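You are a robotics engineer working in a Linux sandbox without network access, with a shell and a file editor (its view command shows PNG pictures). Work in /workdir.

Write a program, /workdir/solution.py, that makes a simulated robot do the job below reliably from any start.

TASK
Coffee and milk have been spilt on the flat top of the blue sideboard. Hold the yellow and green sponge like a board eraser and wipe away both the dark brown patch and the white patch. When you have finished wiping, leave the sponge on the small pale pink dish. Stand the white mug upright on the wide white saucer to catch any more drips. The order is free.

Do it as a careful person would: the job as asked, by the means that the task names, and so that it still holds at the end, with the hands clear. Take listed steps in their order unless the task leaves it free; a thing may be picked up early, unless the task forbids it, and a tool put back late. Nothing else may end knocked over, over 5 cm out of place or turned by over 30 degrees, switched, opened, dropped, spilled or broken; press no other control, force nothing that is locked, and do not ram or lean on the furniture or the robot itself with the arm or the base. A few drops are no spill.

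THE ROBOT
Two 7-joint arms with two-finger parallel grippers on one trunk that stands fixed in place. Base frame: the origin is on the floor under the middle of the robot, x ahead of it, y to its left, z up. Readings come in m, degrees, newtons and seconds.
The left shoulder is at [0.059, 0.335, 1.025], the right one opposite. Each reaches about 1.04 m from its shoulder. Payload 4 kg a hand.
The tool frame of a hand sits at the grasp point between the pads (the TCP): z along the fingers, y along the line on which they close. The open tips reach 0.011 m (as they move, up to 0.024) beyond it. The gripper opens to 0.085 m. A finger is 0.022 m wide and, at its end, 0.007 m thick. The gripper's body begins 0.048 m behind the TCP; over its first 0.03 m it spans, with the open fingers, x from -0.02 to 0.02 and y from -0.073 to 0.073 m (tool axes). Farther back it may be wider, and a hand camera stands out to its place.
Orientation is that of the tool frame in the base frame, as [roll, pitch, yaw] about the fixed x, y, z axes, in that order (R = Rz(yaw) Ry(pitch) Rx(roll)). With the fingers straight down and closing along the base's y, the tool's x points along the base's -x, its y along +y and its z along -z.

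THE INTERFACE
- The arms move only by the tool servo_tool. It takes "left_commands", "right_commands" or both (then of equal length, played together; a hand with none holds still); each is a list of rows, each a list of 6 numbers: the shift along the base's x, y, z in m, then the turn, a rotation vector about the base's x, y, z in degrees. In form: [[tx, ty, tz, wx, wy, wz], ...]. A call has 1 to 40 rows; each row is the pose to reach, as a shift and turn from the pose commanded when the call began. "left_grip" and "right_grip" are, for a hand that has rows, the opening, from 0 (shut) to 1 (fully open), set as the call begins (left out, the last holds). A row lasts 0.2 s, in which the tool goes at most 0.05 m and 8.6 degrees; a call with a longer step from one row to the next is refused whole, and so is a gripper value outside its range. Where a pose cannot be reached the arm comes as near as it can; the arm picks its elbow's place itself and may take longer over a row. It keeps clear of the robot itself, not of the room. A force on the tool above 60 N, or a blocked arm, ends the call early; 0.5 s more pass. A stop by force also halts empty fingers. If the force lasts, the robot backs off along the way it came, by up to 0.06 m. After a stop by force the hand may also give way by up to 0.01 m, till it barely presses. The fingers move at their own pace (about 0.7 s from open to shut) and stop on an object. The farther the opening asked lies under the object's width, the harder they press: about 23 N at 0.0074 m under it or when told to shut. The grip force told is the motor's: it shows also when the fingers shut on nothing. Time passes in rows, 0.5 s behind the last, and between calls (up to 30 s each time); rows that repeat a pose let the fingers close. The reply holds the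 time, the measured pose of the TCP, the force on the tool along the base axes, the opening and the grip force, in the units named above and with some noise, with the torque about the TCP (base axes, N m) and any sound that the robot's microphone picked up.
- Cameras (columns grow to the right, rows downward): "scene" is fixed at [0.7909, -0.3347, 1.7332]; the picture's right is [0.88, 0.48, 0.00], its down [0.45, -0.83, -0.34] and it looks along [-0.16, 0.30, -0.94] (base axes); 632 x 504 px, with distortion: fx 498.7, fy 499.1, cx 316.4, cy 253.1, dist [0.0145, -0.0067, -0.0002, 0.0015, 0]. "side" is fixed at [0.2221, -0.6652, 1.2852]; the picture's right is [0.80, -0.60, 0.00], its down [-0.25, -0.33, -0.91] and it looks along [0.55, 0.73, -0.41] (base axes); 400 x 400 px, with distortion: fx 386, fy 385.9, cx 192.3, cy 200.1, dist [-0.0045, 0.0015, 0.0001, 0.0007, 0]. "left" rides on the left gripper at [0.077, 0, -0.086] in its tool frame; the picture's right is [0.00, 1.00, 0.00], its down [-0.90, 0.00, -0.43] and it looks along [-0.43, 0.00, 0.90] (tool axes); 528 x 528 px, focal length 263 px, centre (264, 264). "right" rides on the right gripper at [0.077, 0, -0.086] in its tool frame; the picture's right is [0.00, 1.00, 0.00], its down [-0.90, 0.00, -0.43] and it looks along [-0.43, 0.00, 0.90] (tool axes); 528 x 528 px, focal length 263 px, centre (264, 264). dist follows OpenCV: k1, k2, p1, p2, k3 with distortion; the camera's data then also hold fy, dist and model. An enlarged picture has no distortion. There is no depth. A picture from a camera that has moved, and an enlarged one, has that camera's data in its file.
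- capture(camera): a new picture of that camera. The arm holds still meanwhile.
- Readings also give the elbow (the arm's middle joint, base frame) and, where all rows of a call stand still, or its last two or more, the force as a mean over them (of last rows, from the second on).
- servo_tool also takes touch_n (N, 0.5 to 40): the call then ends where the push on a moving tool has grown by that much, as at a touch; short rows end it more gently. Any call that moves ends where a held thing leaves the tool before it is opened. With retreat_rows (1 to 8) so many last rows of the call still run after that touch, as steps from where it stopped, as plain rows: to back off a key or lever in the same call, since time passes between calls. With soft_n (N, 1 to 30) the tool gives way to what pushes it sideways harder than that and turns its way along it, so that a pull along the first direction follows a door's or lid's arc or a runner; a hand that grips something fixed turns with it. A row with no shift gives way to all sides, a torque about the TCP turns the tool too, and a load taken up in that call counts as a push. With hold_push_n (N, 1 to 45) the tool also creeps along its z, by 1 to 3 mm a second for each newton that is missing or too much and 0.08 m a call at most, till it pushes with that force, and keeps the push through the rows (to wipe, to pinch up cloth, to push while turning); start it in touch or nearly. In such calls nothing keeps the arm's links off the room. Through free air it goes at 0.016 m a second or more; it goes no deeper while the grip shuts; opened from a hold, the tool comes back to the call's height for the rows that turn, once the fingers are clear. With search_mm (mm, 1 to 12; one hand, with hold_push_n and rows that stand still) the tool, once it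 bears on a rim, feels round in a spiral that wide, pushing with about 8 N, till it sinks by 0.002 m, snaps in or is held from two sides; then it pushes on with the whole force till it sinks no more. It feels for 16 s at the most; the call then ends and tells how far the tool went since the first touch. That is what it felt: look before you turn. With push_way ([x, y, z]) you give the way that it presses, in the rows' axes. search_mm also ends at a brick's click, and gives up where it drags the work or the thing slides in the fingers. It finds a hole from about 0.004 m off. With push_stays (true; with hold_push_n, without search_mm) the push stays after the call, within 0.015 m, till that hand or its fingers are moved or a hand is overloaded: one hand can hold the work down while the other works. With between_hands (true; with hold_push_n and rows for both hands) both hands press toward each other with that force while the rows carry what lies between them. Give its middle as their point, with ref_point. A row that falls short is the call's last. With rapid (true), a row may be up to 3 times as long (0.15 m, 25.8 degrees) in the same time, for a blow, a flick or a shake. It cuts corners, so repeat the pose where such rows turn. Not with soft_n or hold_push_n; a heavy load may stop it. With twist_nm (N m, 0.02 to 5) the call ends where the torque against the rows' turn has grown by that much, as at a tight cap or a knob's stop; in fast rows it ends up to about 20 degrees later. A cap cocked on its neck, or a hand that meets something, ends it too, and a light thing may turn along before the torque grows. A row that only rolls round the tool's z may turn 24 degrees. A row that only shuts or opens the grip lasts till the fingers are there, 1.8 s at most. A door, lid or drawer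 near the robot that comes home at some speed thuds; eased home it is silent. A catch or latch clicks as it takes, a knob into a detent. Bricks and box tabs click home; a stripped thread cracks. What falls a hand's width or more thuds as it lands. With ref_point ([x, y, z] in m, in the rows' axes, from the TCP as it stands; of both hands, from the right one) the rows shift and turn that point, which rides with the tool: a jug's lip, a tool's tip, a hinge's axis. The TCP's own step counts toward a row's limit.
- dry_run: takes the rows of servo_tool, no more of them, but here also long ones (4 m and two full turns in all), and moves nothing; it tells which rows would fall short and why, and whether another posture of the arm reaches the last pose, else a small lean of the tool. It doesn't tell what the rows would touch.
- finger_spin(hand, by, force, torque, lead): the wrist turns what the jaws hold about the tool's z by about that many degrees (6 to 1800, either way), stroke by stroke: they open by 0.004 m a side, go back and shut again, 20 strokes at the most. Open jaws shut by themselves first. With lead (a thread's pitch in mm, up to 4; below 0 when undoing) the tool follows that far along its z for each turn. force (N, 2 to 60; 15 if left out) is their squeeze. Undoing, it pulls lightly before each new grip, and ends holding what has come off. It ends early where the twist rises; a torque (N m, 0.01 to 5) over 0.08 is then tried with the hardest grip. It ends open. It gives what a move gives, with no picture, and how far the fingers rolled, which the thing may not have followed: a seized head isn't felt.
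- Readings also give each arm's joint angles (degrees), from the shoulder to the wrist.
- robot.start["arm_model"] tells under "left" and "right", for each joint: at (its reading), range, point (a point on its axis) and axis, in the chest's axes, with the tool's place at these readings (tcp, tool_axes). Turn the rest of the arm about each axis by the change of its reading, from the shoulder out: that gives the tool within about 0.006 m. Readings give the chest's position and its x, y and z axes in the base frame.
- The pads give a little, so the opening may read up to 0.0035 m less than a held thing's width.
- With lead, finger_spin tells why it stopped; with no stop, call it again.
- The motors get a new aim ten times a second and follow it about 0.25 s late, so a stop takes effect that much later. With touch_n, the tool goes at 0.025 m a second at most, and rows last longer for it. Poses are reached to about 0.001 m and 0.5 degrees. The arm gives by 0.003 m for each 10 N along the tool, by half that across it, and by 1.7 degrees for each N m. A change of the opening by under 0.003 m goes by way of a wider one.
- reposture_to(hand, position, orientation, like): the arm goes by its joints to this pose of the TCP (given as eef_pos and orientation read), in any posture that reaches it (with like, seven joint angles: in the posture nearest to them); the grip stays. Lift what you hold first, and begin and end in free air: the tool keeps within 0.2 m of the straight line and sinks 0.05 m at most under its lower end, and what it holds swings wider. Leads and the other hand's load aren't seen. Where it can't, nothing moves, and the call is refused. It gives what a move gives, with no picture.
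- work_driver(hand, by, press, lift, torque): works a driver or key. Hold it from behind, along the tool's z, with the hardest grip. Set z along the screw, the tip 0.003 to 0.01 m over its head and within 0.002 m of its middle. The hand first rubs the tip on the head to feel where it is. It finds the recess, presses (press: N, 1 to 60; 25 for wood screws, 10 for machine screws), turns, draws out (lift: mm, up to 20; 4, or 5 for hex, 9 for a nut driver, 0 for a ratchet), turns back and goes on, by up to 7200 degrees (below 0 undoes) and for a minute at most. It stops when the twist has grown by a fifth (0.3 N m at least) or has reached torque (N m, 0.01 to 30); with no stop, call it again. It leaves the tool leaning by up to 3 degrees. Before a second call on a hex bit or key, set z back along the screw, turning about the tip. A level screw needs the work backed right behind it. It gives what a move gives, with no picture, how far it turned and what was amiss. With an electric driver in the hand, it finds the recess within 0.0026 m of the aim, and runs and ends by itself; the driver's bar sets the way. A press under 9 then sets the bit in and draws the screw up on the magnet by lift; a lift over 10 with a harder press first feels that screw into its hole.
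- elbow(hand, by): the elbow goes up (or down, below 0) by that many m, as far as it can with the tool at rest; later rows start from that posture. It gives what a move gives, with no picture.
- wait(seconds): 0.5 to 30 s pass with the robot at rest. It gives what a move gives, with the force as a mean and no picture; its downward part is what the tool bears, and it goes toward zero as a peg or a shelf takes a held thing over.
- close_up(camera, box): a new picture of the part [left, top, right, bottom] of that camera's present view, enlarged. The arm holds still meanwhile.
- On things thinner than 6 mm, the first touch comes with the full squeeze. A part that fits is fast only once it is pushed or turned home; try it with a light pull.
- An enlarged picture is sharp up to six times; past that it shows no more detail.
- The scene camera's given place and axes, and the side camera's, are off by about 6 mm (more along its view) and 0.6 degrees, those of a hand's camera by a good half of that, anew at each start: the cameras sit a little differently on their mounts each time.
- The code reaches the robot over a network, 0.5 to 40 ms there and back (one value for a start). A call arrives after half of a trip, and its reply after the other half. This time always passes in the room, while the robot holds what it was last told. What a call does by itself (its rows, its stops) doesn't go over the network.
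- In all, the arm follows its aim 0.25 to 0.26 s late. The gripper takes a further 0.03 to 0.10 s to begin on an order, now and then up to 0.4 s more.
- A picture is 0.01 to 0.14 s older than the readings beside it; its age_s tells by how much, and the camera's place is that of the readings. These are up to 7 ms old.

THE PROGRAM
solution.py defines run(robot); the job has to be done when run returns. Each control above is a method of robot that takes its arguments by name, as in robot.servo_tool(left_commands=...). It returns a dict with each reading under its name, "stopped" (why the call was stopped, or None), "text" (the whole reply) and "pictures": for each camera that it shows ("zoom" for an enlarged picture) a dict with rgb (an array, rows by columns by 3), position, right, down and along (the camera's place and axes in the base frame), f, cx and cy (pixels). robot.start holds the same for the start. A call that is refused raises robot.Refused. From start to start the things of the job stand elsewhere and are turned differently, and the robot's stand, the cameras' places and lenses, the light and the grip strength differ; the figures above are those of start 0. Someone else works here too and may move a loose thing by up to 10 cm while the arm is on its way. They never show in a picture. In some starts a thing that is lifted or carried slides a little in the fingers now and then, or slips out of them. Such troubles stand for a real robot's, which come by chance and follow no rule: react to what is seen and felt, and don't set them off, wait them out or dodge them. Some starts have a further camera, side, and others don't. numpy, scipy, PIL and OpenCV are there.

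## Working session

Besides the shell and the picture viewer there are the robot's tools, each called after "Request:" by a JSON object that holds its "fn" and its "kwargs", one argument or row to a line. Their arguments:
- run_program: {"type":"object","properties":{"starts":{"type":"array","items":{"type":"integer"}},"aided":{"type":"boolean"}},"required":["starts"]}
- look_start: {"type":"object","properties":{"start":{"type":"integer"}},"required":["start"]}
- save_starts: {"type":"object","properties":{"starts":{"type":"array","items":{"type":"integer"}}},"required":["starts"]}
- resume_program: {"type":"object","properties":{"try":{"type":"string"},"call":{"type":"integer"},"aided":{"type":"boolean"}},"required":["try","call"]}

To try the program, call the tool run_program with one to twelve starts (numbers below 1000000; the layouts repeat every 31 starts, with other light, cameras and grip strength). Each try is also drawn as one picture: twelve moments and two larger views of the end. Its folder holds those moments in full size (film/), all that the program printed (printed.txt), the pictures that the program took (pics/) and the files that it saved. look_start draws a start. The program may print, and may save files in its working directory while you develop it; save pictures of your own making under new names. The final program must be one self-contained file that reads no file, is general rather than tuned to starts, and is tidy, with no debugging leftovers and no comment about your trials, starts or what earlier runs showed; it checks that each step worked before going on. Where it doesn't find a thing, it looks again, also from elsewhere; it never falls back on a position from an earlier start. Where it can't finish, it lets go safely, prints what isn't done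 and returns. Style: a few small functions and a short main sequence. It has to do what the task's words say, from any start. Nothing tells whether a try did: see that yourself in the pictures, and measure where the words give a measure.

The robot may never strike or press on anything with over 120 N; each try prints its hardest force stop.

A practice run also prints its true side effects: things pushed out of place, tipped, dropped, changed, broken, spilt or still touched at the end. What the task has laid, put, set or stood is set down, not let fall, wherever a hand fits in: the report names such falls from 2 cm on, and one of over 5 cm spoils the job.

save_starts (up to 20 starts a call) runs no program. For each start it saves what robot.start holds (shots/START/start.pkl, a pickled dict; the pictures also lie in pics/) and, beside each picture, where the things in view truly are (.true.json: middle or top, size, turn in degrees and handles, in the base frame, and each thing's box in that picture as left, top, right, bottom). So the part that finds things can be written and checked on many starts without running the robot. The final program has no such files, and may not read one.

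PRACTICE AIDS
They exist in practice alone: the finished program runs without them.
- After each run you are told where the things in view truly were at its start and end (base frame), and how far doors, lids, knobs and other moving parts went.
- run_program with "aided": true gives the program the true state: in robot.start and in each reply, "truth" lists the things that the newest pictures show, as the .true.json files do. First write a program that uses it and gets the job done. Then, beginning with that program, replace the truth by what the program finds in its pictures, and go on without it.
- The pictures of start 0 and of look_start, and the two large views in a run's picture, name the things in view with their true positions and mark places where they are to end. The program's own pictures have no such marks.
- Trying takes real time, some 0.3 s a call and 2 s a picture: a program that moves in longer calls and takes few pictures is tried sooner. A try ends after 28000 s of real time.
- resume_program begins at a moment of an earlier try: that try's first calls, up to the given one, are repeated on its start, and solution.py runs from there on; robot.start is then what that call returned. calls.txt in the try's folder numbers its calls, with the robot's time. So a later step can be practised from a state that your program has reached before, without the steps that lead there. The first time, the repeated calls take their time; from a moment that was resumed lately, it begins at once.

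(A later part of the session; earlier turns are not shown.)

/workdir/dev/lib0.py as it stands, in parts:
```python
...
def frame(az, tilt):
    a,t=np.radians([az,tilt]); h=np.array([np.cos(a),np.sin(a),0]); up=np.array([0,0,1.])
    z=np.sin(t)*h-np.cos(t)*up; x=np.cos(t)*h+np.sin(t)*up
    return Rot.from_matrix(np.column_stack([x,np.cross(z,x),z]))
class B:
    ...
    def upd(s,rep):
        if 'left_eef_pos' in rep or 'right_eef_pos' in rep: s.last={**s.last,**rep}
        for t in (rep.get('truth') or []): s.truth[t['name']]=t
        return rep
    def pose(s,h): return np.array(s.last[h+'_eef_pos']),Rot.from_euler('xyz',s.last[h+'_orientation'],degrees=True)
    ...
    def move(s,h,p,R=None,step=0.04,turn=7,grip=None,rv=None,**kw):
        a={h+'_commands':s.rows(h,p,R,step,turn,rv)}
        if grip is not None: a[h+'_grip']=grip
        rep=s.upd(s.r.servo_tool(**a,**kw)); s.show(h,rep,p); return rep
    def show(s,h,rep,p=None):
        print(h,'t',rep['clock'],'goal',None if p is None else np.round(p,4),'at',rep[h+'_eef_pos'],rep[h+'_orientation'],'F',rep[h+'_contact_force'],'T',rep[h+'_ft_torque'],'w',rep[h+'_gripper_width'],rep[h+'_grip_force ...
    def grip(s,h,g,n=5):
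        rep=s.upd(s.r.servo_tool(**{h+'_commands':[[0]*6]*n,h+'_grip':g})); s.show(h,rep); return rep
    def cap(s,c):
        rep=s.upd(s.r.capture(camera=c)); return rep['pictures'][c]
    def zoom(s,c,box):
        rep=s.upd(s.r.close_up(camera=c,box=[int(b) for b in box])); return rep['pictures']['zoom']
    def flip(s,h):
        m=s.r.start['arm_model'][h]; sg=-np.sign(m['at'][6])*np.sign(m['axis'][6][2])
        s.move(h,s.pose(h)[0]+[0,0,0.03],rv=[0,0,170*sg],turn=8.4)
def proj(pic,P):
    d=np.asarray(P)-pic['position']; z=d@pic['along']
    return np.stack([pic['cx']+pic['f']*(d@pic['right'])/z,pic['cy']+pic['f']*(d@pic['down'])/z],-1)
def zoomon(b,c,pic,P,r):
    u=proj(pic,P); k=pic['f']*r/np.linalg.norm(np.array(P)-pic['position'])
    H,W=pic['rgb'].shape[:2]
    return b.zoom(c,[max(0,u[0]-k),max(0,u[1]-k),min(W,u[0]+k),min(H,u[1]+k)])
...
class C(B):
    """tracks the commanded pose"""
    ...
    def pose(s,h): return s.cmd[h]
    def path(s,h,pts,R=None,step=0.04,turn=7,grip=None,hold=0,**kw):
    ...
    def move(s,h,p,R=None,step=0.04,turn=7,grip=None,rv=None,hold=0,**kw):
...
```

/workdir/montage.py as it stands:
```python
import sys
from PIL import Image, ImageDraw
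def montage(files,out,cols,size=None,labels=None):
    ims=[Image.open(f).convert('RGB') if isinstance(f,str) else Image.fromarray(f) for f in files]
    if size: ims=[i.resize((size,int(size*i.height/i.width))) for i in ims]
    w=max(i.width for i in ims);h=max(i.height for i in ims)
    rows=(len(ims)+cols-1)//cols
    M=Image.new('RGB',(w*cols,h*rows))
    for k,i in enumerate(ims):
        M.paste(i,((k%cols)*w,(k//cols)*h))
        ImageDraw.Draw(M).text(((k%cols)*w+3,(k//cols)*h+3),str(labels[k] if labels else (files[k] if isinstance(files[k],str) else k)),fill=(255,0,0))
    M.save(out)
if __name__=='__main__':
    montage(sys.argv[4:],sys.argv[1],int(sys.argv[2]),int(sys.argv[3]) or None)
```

View /workdir/m0.png

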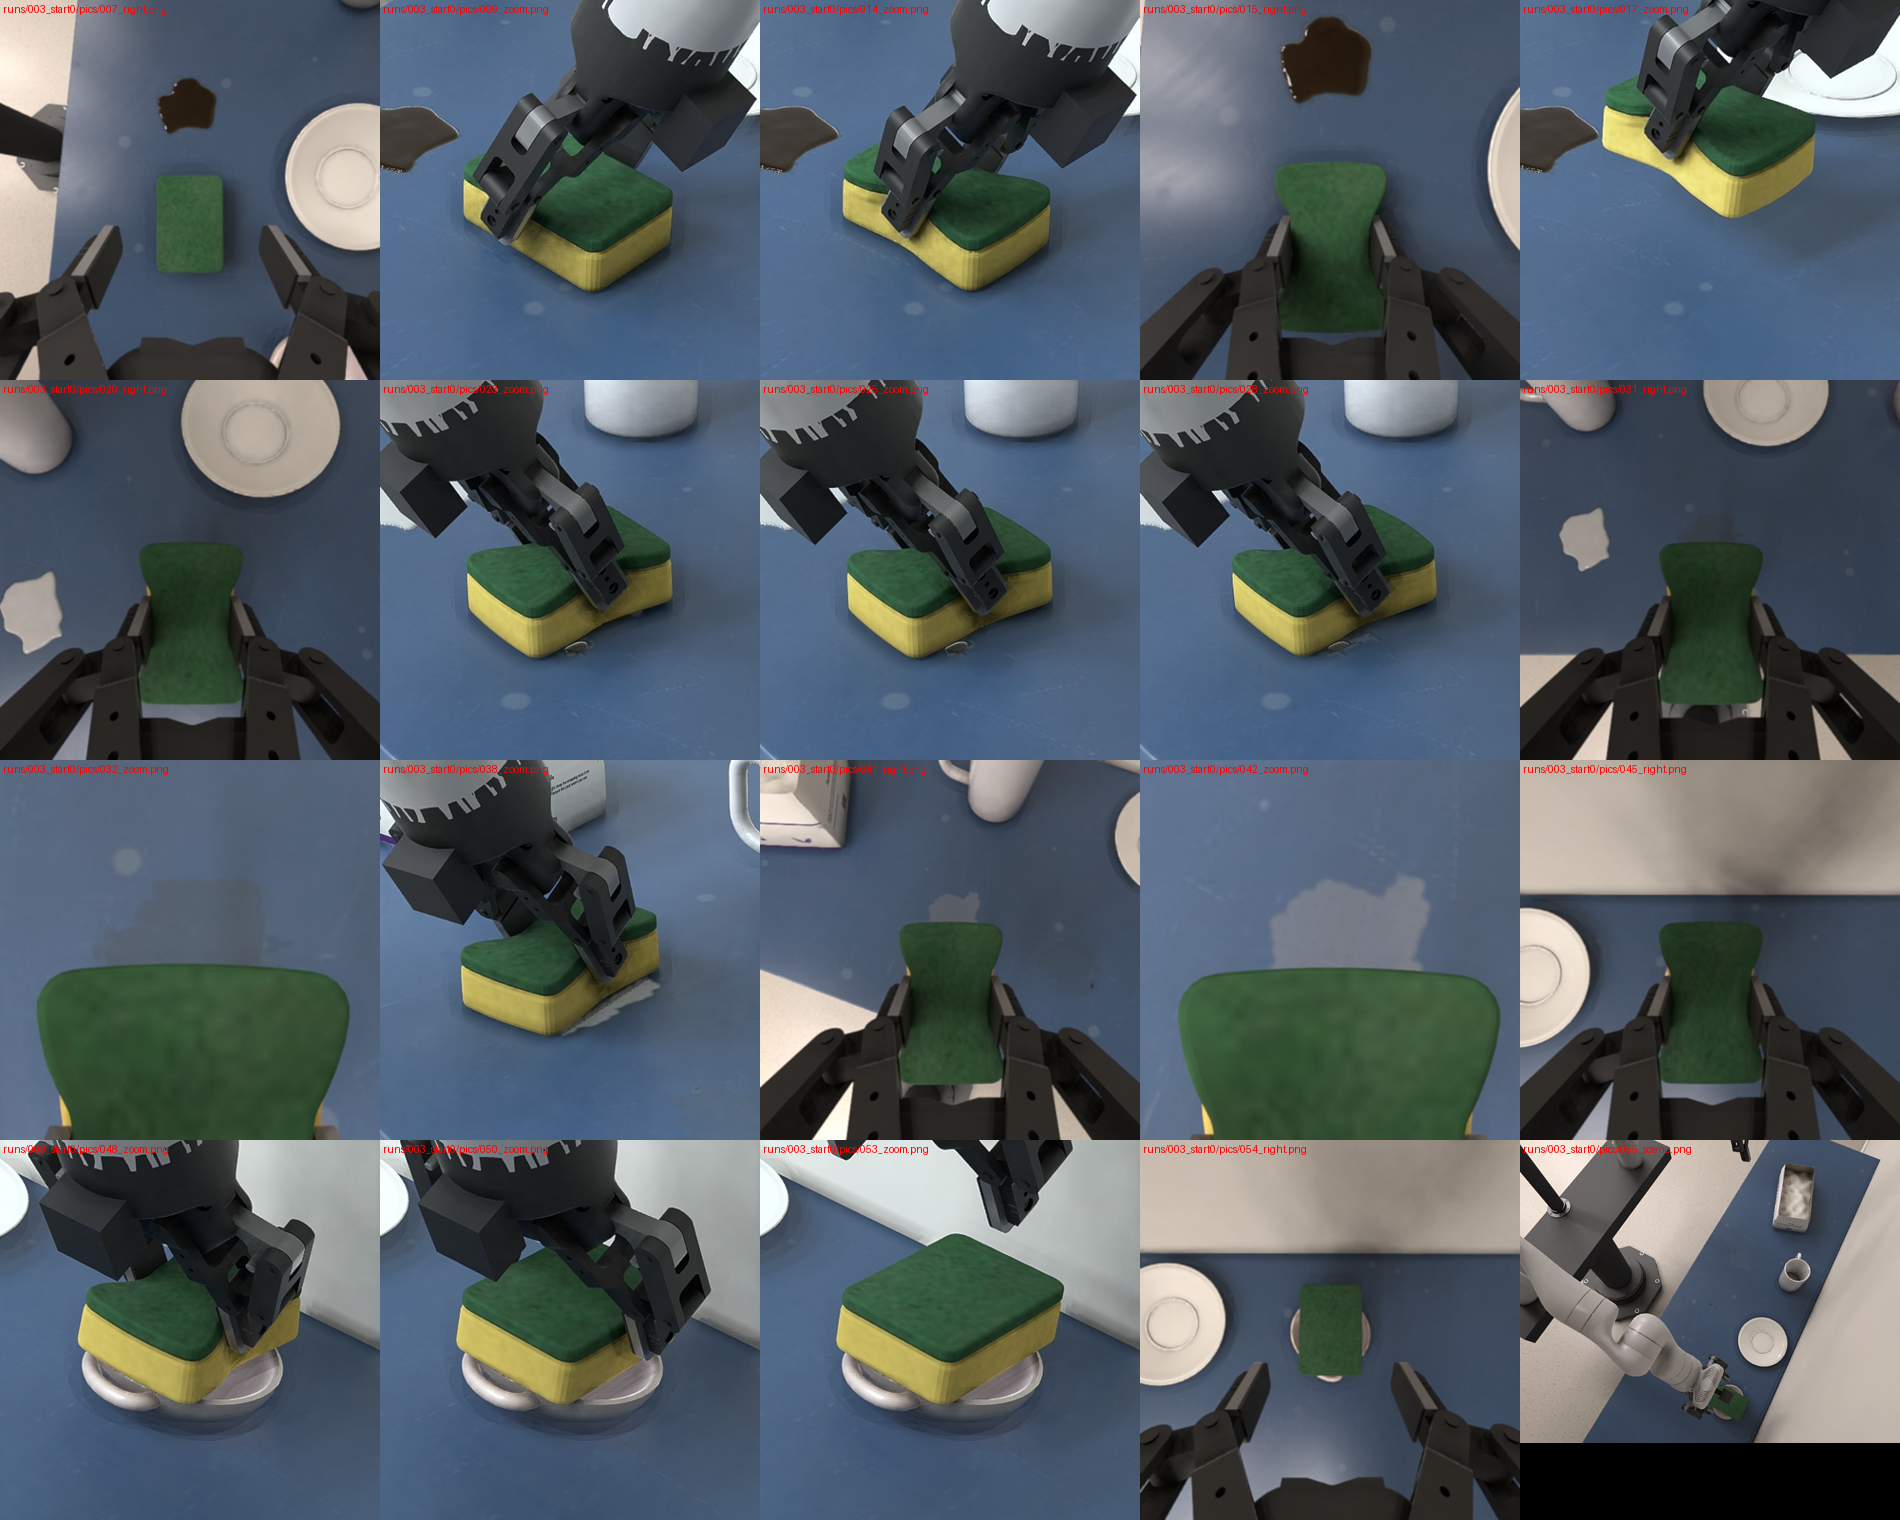

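```bash
cd /workdir; cat > dev/e3.py <<'E'
def run(robot):
    b=C(robot); h='right'
    for k in('left','right'): b.flip(k)
    b.move('left',[0.55,0.30,1.12],frame(-20,20),hold=2)
    T=b.truth; sp=np.array(T['sponge']['centre'])
    pl=b.cap('left')
    def look():
        zoomon(b,'left',pl,[0.67,0.04,0.8],.17); zoomon(b,'scene',robot.start['pictures']['scene'],[0.67,0.04,0.8],.17)
    look()
    R=frame(96,25); g=np.array([sp[0],sp[1],0.829])
    b.move(h,g+[0,0,.08],R,hold=2)
    b.move(h,g,step=.02,hold=2); b.grip(h,0.042/0.085)
    b.move(h,g+[0,0,.05],step=.02)
    for it in range(4):
        for P,F in((np.array([0.670,-0.044,0.829]),6),(np.array([0.672,0.118,0.829]),10)):
            b.move(h,P+[0,-0.04,.05],frame(0,30)); b.move(h,P+[0,-0.04,.012]); b.move(h,P+[0,-0.04,-.015],touch_n=3)
            p=b.pose(h)[0]
            b.path(h,[p+[0,0.08,0],p]*2,step=.016,hold_push_n=F,push_way=[0,0,-1])
            zoomon(b,'side',robot.start['pictures']['side'],P,.1); print(b.truth['sponge'])
            b.move(h,b.pose(h)[0]+[0,0,.05])
        b.move(h,[0.6,-0.25,0.92]); look()
E
cat dev/lib0.py dev/e3.py > solution.py
```

```text
(no output)
```

Request:
{"fn": "run_program", "kwargs": {
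  "starts": [0],
  "aided": true
}}

```text
start 0: the program ran to its end; ended at 111 s after 70 calls; force stops 0; side effects: sponge is still touched; picture: runs/004_start0/film.png
truly, at the start (base frame, m): sponge middle [0.684, -0.175, 0.816]; shell dish middle [0.831, -0.312, 0.814], turned 166.0 degrees; white mug middle [0.842, 0.133, 0.849], turned 102.0 degrees; saucer middle [0.851, -0.111, 0.81], turned 156.0 degrees
truly, at the end (base frame, m): sponge middle [0.605, -0.258, 0.889]; shell dish middle [0.831, -0.312, 0.814], turned 166.0 degrees; white mug middle [0.842, 0.133, 0.849], turned 102.0 degrees; saucer middle [0.851, -0.111, 0.81], turned 156.0 degrees; tissue box middle [0.729, 0.402, 0.836], turned -72.0 degrees; top wrapping sideboard drawer middle [0.674, 0.05, 0.63], slid to 0.0 (shut 0.0, open 0.308)
truly, parts that move: top wrapping sideboard drawer slides from 0 (shut) to 308 (open) mm: 0 at the start, 0 to 0 on the way, 0 at the end; middle wrapping sideboard drawer slides from 0 (shut) to 308 (open) mm: 0 at the start, 0 to 0 on the way, 0 at the end
.67  -0.084  0.814] at [0.6689, -0.0947, 0.8314] [178.9, -29.5, 0.2] F [-0.8, -0.4, 1.9] T [0.01, 0.01, 0.01] w 0.0445 6.8 q [39.5, 45.5, 19.6, 91.3, 2.5, 19.1, -31.0] stop stopped in row 1 (right hand): the force on the tool changed by as much as was asked; the commanded pose now lies on the row's line, as far along as the tool got pics []

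right t 98.2 goal [ 0.6689 -0.0947  0.8314] at [0.6695, -0.0909, 0.8277] [179.3, -29.8, 0.2] F [-0.3, 2.9, 5.7] T [0.13, 0.0, 0.05] w 0.0449 7.8 q [39.6, 45.9, 19.5, 91.5, 2.1, 18.0, -30.9] stop None pics []
{'name': 'sponge', 'centre': [0.674, -0.09, 0.816], 'corners': [[0.63, -0.12, 0.828], [0.717, -0.121, 0.828], [0.719, -0.06, 0.804], [0.631, -0.058, 0.803]], 'top_z': 0.833}
right t 99.9 goal [ 0.6695 -0.0909  0.8777] at [0.6706, -0.0945, 0.8737] [178.8, -29.5, 0.2] F [0.2, 0.0, -0.3] T [-0.03, -0.01, 0.0] w 0.0439 5.9 q [39.5, 41.6, 19.8, 89.2, 2.7, 24.8, -29.8] stop None pics []
right t 101.4 goal [0.672 0.078 0.879] at [0.6711, 0.0739, 0.8733] [179.5, -29.5, -0.2] F [-0.5, 0.0, -0.3] T [0.01, 0.05, 0.0] w 0.0439 6.2 q [52.3, 53.2, 23.6, 65.1, 1.3, 41.6, -42.5] stop None pics []
right t 102.2 goal [0.672 0.078 0.841] at [0.6715, 0.0725, 0.8368] [179.6, -29.5, -0.2] F [-0.2, -0.2, -0.5] T [-0.01, -0.01, -0.03] w 0.0439 5.7 q [52.2, 55.8, 23.4, 67.2, 1.0, 37.0, -43.4] stop None pics []
right t 103.4 goal [0.672 0.078 0.814] at [0.6723, 0.0732, 0.8333] [179.7, -29.5, -0.2] F [-0.8, -0.1, 1.7] T [0.0, 0.02, 0.04] w 0.0444 6.7 q [52.2, 56.1, 23.3, 67.1, 1.0, 36.7, -43.4] stop stopped in row 1 (right hand): the force on the tool changed by as much as was asked; the commanded pose now lies on the row's line, as far along as the tool got pics []

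right t 107.9 goal [0.6723 0.0732 0.8333] at [0.6716, 0.0805, 0.8246] [-179.4, -30.2, -0.2] F [0.1, 4.6, 9.2] T [0.05, 0.02, 0.0] w 0.0451 8.3 q [52.4, 56.8, 23.0, 67.7, 1.2, 34.5, -44.2] stop None pics []
{'name': 'sponge', 'centre': [0.676, 0.082, 0.815], 'corners': [[0.633, 0.051, 0.827], [0.719, 0.051, 0.828], [0.721, 0.112, 0.804], [0.633, 0.113, 0.804]], 'top_z': 0.834}
right t 109.0 goal [0.6716 0.0805 0.8746] at [0.6708, 0.073, 0.8648] [179.7, -29.5, -0.2] F [-0.6, -0.1, 0.8] T [-0.01, 0.02, 0.03] w 0.044 5.9 q [52.0, 53.6, 23.0, 66.0, 1.7, 40.2, -42.9] stop None pics []
right t 111.3 goal [ 0.6  -0.25  0.92] at [0.6, -0.2578, 0.9084] [179.8, -29.7, -0.1] F [0.4, 0.1, 0.3] T [-0.05, -0.02, -0.04] w 0.044 6.0 q [17.9, 25.0, 9.9, 111.9, 4.2, 14.2, -14.0] stop None pics []
```

```bash
cd /workdir; ls runs/004_start0/pics/*zoom.png | xargs -n1 basename | tr '\n' ' '; python3 - <<'E'
import glob
from montage import montage
f=sorted(glob.glob('runs/004_start0/pics/*zoom.png'))
montage([f[0],f[4],f[8],f[12],f[16],f[1],f[5],f[9],f[13],f[17]],'m0.png',5,400)
E
```

```text
006_zoom.png 007_zoom.png 019_zoom.png 026_zoom.png 029_zoom.png 030_zoom.png 037_zoom.png 044_zoom.png 048_zoom.png 049_zoom.png 056_zoom.png 063_zoom.png 067_zoom.png 068_zoom.png 075_zoom.png 082_zoom.png 086_zoom.png 087_zoom.png 
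```

View /workdir/m0.png

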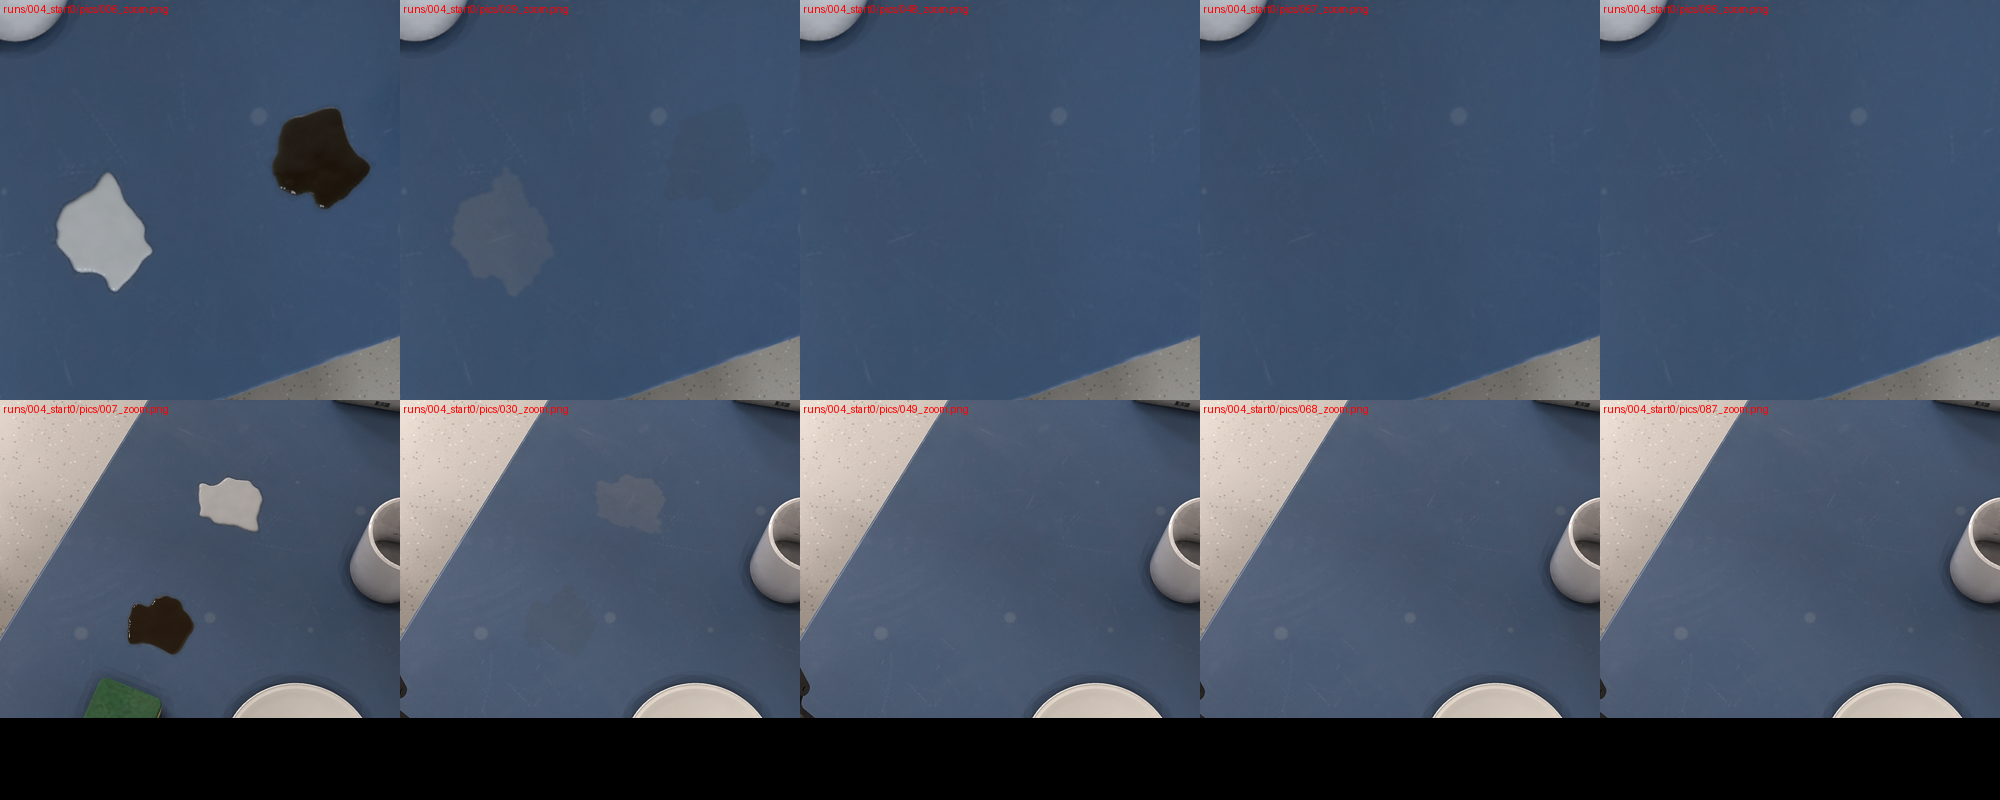

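```bash
cd /workdir; cat > dev/e4.py <<'E'
def run(robot):
    b=C(robot)
    for k in('left','right'): b.flip(k)
    T=b.truth; m=T['white mug']; a=np.radians(m['yaw']); mc=np.array(m['centre'])-0.0195*np.array([np.cos(a),np.sin(a),0])
    side=robot.start['pictures']['side']; scene=robot.start['pictures']['scene']
    h='right'
    P=np.array([0.60,-0.15,1.20]); v=P-side['position']; az=np.degrees(np.arctan2(v[1],v[0]))
    b.move('left',[0.5,0.4,1.14],frame(0,20))
    b.move(h,P,frame(az-90,0),hold=3); zoomon(b,'side',side,P+[0,0,.08],.13); print('POSE',b.last[h+'_eef_pos'],b.last[h+'_orientation'])
    b.move(h,P,frame(az,0),hold=3); zoomon(b,'side',side,P+[0,0,.08],.13); print('POSE',b.last[h+'_eef_pos'],b.last[h+'_orientation'])
    b.grip(h,.53); zoomon(b,'side',side,P+[0,0,.08],.13); b.grip(h,1)
    b.move(h,[0.5,-0.45,1.14],frame(0,20))
    h='left'; R=frame(-35,55); z=R.as_matrix()[:,2]; g=np.array([mc[0],mc[1],0.882])
    b.move(h,g-0.12*z+[0,0,.03],R,hold=2); b.cap(h); b.move(h,g-0.06*z,hold=2); b.cap(h)
    b.move(h,g,hold=2,touch_n=4); b.cap(h); zoomon(b,'side',side,g,.1); zoomon(b,'scene',scene,g,.1)
    b.grip(h,0); print(b.truth['white mug'])
    b.move(h,g+[0,0,.03],step=.01,hold=3); b.cap(h); zoomon(b,'side',side,g,.1); print(b.truth['white mug'])
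    S=np.array(T['saucer']['centre']); s=np.array([S[0],S[1],0.882+.03])
    b.move(h,s,frame(-30,55),step=.02,hold=3); b.cap(h); zoomon(b,'side',side,s,.1);print(b.truth['white mug'])
    b.move(h,s-[0,0,.012],hold=1); b.move(h,s-[0,0,.035],touch_n=3);  zoomon(b,'side',side,s-[0,0,.04],.1);print(b.truth['white mug'])
    b.grip(h,1); z=frame(-30,55).as_matrix()[:,2]
    b.move(h,b.pose(h)[0]-0.12*z,step=.015); b.cap(h); zoomon(b,'side',side,s-[0,0,.04],.1);print(b.truth['white mug'])
E
cat dev/lib0.py dev/e4.py > solution.py
```

```text
(no output)
```

Request:
{"fn": "run_program", "kwargs": {
  "starts": [0],
  "aided": true
}}

```text
start 0: the program ran to its end; ended at 47 s after 33 calls; force stops 0; side effects: sponge was laid on the spill, not wiped over it; picture: runs/005_start0/film.png
truly, at the start (base frame, m): sponge middle [0.684, -0.175, 0.816]; shell dish middle [0.831, -0.312, 0.814], turned 166.0 degrees; white mug middle [0.842, 0.133, 0.849], turned 102.0 degrees; saucer middle [0.851, -0.111, 0.81], turned 156.0 degrees
truly, at the end (base frame, m): sponge middle [0.684, -0.175, 0.816]; shell dish middle [0.831, -0.312, 0.814], turned 166.0 degrees; white mug middle [0.848, -0.095, 0.855], turned 102.0 degrees; saucer middle [0.851, -0.111, 0.81], turned 156.0 degrees; top wrapping sideboard drawer middle [0.674, 0.05, 0.63], slid to 0.0 (shut 0.0, open 0.308)
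truly, parts that move: top wrapping sideboard drawer slides from 0 (shut) to 308 (open) mm: 0 at the start, 0 to 0 on the way, 0 at the end
6.1] stop None pics []
left t 35.3 goal None at [0.8441, 0.1151, 0.882] [-179.8, -55.2, -35.1] F [1.6, 0.9, 2.8] T [0.02, 0.01, -0.01] w 0.0771 23.4 q [-11.2, 61.1, -36.5, 75.6, -25.9, 1.7, 66.1] stop None pics []
{'name': 'white mug', 'centre': [0.841, 0.133, 0.849], 'size': [0.115, 0.076, 0.097], 'yaw': 102.0, 'tilt': 0, 'foot_top_z': [0.8, 0.897], 'handles': [[0.831, 0.182, 0.855]]}
left t 37.2 goal [0.8461 0.1139 0.912 ] at [0.8459, 0.1137, 0.9109] [-179.9, -55.1, -35.0] F [0.2, 0.9, -2.1] T [0.01, 0.02, -0.02] w 0.0765 20.9 q [-9.6, 57.6, -33.4, 74.6, -27.1, 5.1, 63.6] stop None pics []
{'name': 'white mug', 'centre': [0.845, 0.131, 0.876], 'size': [0.115, 0.076, 0.097], 'yaw': 97.0, 'tilt': 1, 'foot_top_z': [0.826, 0.925], 'handles': [[0.839, 0.181, 0.882]]}
left t 40.8 goal [ 0.851 -0.111  0.912] at [0.8507, -0.1125, 0.9126] [-179.8, -55.1, -30.1] F [-0.1, 0.2, -2.6] T [-0.03, 0.02, -0.02] w 0.0765 20.6 q [33.0, 61.4, 10.5, 54.7, -38.2, 11.0, 31.3] stop None pics []
{'name': 'white mug', 'centre': [0.848, -0.096, 0.877], 'size': [0.115, 0.076, 0.097], 'yaw': 102.0, 'tilt': 1, 'foot_top_z': [0.828, 0.927], 'handles': [[0.838, -0.046, 0.884]]}
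left t 41.7 goal [ 0.851 -0.111  0.9  ] at [0.8519, -0.1116, 0.9008] [-179.9, -55.1, -30.0] F [0.0, 0.1, -2.8] T [-0.01, -0.02, -0.02] w 0.0765 20.6 q [32.3, 62.3, 9.0, 54.9, -38.1, 9.7, 32.2] stop None pics []
left t 43.1 goal [ 0.851 -0.111  0.877] at [0.8506, -0.111, 0.89] [-179.6, -55.0, -30.2] F [0.2, -0.7, -1.4] T [0.1, -0.02, 0.01] w 0.0765 20.1 q [31.9, 62.9, 7.7, 55.5, -37.8, 8.2, 32.9] stop stopped in row 1 (left hand): the force on the tool changed by as much as was asked; the commanded pose now lies on the row's line, as far along as the tool got pics []

{'name': 'white mug', 'centre': [0.848, -0.094, 0.855], 'size': [0.115, 0.076, 0.097], 'yaw': 102.0, 'tilt': 1, 'foot_top_z': [0.806, 0.904], 'handles': [[0.838, -0.045, 0.861]]}
left t 44.8 goal None at [0.8506, -0.111, 0.8898] [-179.6, -55.0, -30.2] F [-0.4, 0.5, 0.2] T [0.01, 0.0, 0.0] w 0.0852 0.1 q [31.9, 62.9, 7.7, 55.5, -37.8, 8.2, 32.9] stop None pics []
left t 47.1 goal [ 0.7655 -0.0619  0.9588] at [0.7662, -0.0632, 0.9575] [-179.7, -55.0, -30.1] F [0.0, -0.3, -0.6] T [-0.03, -0.02, 0.04] w 0.0852 0.1 q [27.1, 45.7, -2.8, 80.3, -34.6, -1.1, 36.9] stop None pics []
{'name': 'white mug', 'centre': [0.848, -0.095, 0.855], 'size': [0.115, 0.076, 0.097], 'yaw': 102.0, 'tilt': 0, 'foot_top_z': [0.806, 0.903], 'handles': [[0.838, -0.045, 0.861]]}
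```

```bash
cd /workdir; grep POSE runs/005_start0/printed.txt; python3 - <<'E'
import glob,json,numpy as np,cv2,sys
sys.path.insert(0,'dev')
from lib0 import *
from montage import montage
f=sorted(glob.glob('runs/005_start0/pics/*.png'))[4:]
P=[eval(l[5:].replace('] [','],[')) for l in open('runs/005_start0/printed.txt') if l.startswith('POSE')]
ims=[]
for k in range(3):
    pic={a:np.array(b) for a,b in json.load(open(f[k][:-3]+'json')).items()}
    p,e=P[min(k,1)]; R=Rot.from_euler('xyz',e,degrees=True)
    # resample on tool plane
    u,v=np.meshgrid(np.arange(-120,120,.4),np.arange(-210,40,.4))
    loc=np.stack([u,0*u,v] if k==0 else [0*u,u,v],-1)/1000
    uv=proj(pic,R.apply(loc.reshape(-1,3))+p).reshape(u.shape+(2,)).astype(np.float32)
    im=cv2.remap(cv2.imread(f[k])[...,::-1],uv[...,0],uv[...,1],1); im=(255*(im/255.)**.6).astype(np.uint8).copy()
    for g in range(-120,120,20): cv2.line(im,(int((g+120)/.4),0),(int((g+120)/.4),700),(255,0,0) if g==0 else (0,160,0)); cv2.putText(im,str(g),(int((g+120)/.4),620),0,.4,(0,0,255))
    for g in range(-200,40,20): cv2.line(im,(0,int((g+210)/.4)),(700,int((g+210)/.4)),(255,0,0) if g==0 else (0,160,0)); cv2.putText(im,str(g),(0,int((g+210)/.4)),0,.4,(0,0,255))
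    ims.append(im)
montage(ims,'m1.png',3)
montage(f[3:],'m0.png',4,400)
E
```

```text
POSE [0.5751, -0.1545, 1.1901] [-179.6, -0.3, -29.5]
POSE [0.5738, -0.1539, 1.19] [-179.6, -0.5, 60.3]
```

View /workdir/m1.png

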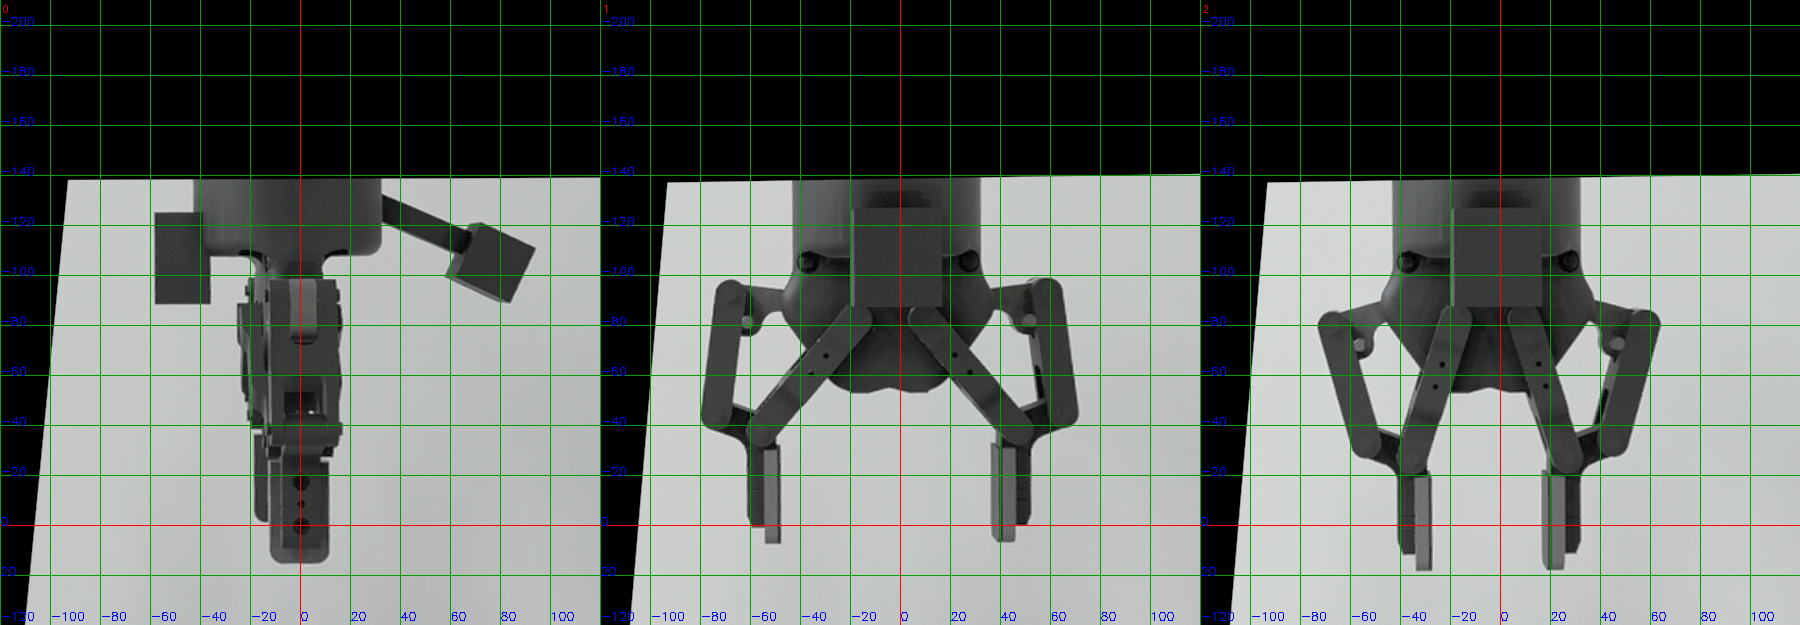

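View /workdir/m0.png

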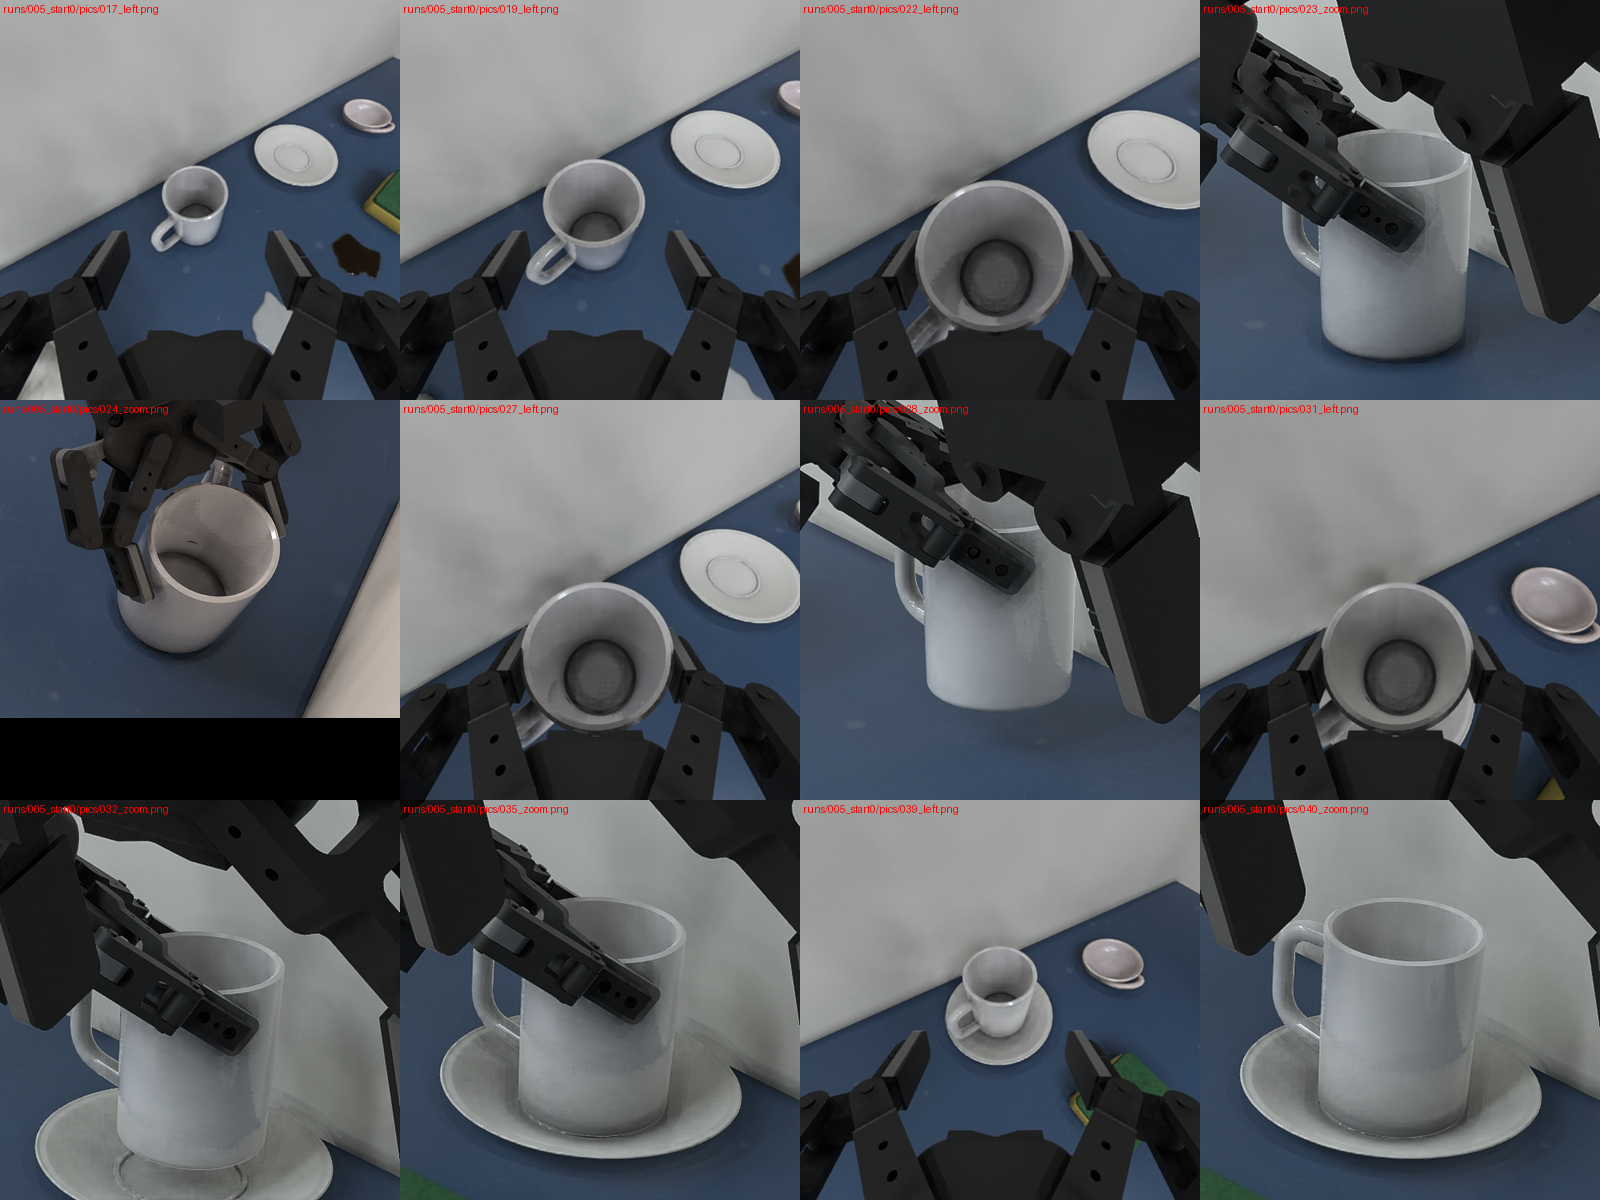

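```bash
cd /workdir; cat > dev/e5.py <<'E'
def eul(rep,h):
    e=np.array(rep[h+'_orientation']); return np.r_[rep[h+'_eef_pos'],e[0]%360,e[1],e[2]]
def go(b,goals,flip=False):
    rows={}; S={h:eul(b.last,h) for h in goals}
    if flip:
        for h in S: S[h][5]=(S[h][5]%360) if h=='right' else (S[h][5]%360-360)
    n=int(max(max(np.linalg.norm((np.array(g)-S[h])[:3])/.045,np.linalg.norm((np.array(g)-S[h])[3:])/8) for h,g in goals.items()))+1
    for h,g in goals.items():
        R0=Rot.from_euler('xyz',S[h][3:],degrees=True); r=[]
        for k in list(range(1,n+1))+[n,n]:
            q=S[h]+(np.array(g)-S[h])*k/n
            r.append(list(map(float,np.r_[q[:3]-S[h][:3],(Rot.from_euler('xyz',q[3:],degrees=True)*R0.inv()).as_rotvec(degrees=True)])))
        rows[h+'_commands']=r
    rep=b.upd(b.r.servo_tool(**rows))
    for h in goals: b.show(h,rep,goals[h])
def run(robot):
    b=B(robot); D={}
    def keep(name,h):
        p=b.cap(h); D[name]=dict(p,pose=eul(b.last,h),hand=h,truth=dict(b.truth))
    go(b,{'left':[.59,.22,1.168,180,-28,0],'right':[.59,-.22,1.168,180,-28,0]},True)
    keep('sl','left'); keep('sr','right')
    T=b.truth; m=T['white mug']; a=np.radians(m['yaw']); mc=np.array(m['centre'])-0.0195*np.array([np.cos(a),np.sin(a),0])
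    az=np.degrees(np.arctan2(mc[1]-.335,mc[0]-.06)); z=frame(az,55).as_matrix()[:,2]
    sp=np.array(T['sponge']['centre']); az2=np.degrees(np.arctan2(sp[1]+.335,sp[0]-.06)); z2=frame(az2,35).as_matrix()[:,2]
    go(b,{'left':list(np.array([mc[0],mc[1],.885])-.1*z+[0,0,.01])+[180,-55,az],'right':list(np.array([sp[0],sp[1],.83])-.09*z2)+[180,-35,az2]})
    keep('mug','left'); keep('sponge','right')
    pickle.dump(D,open('data.pkl','wb'))
E
cat dev/lib0.py dev/e5.py > solution.py
```

```text
(no output)
```

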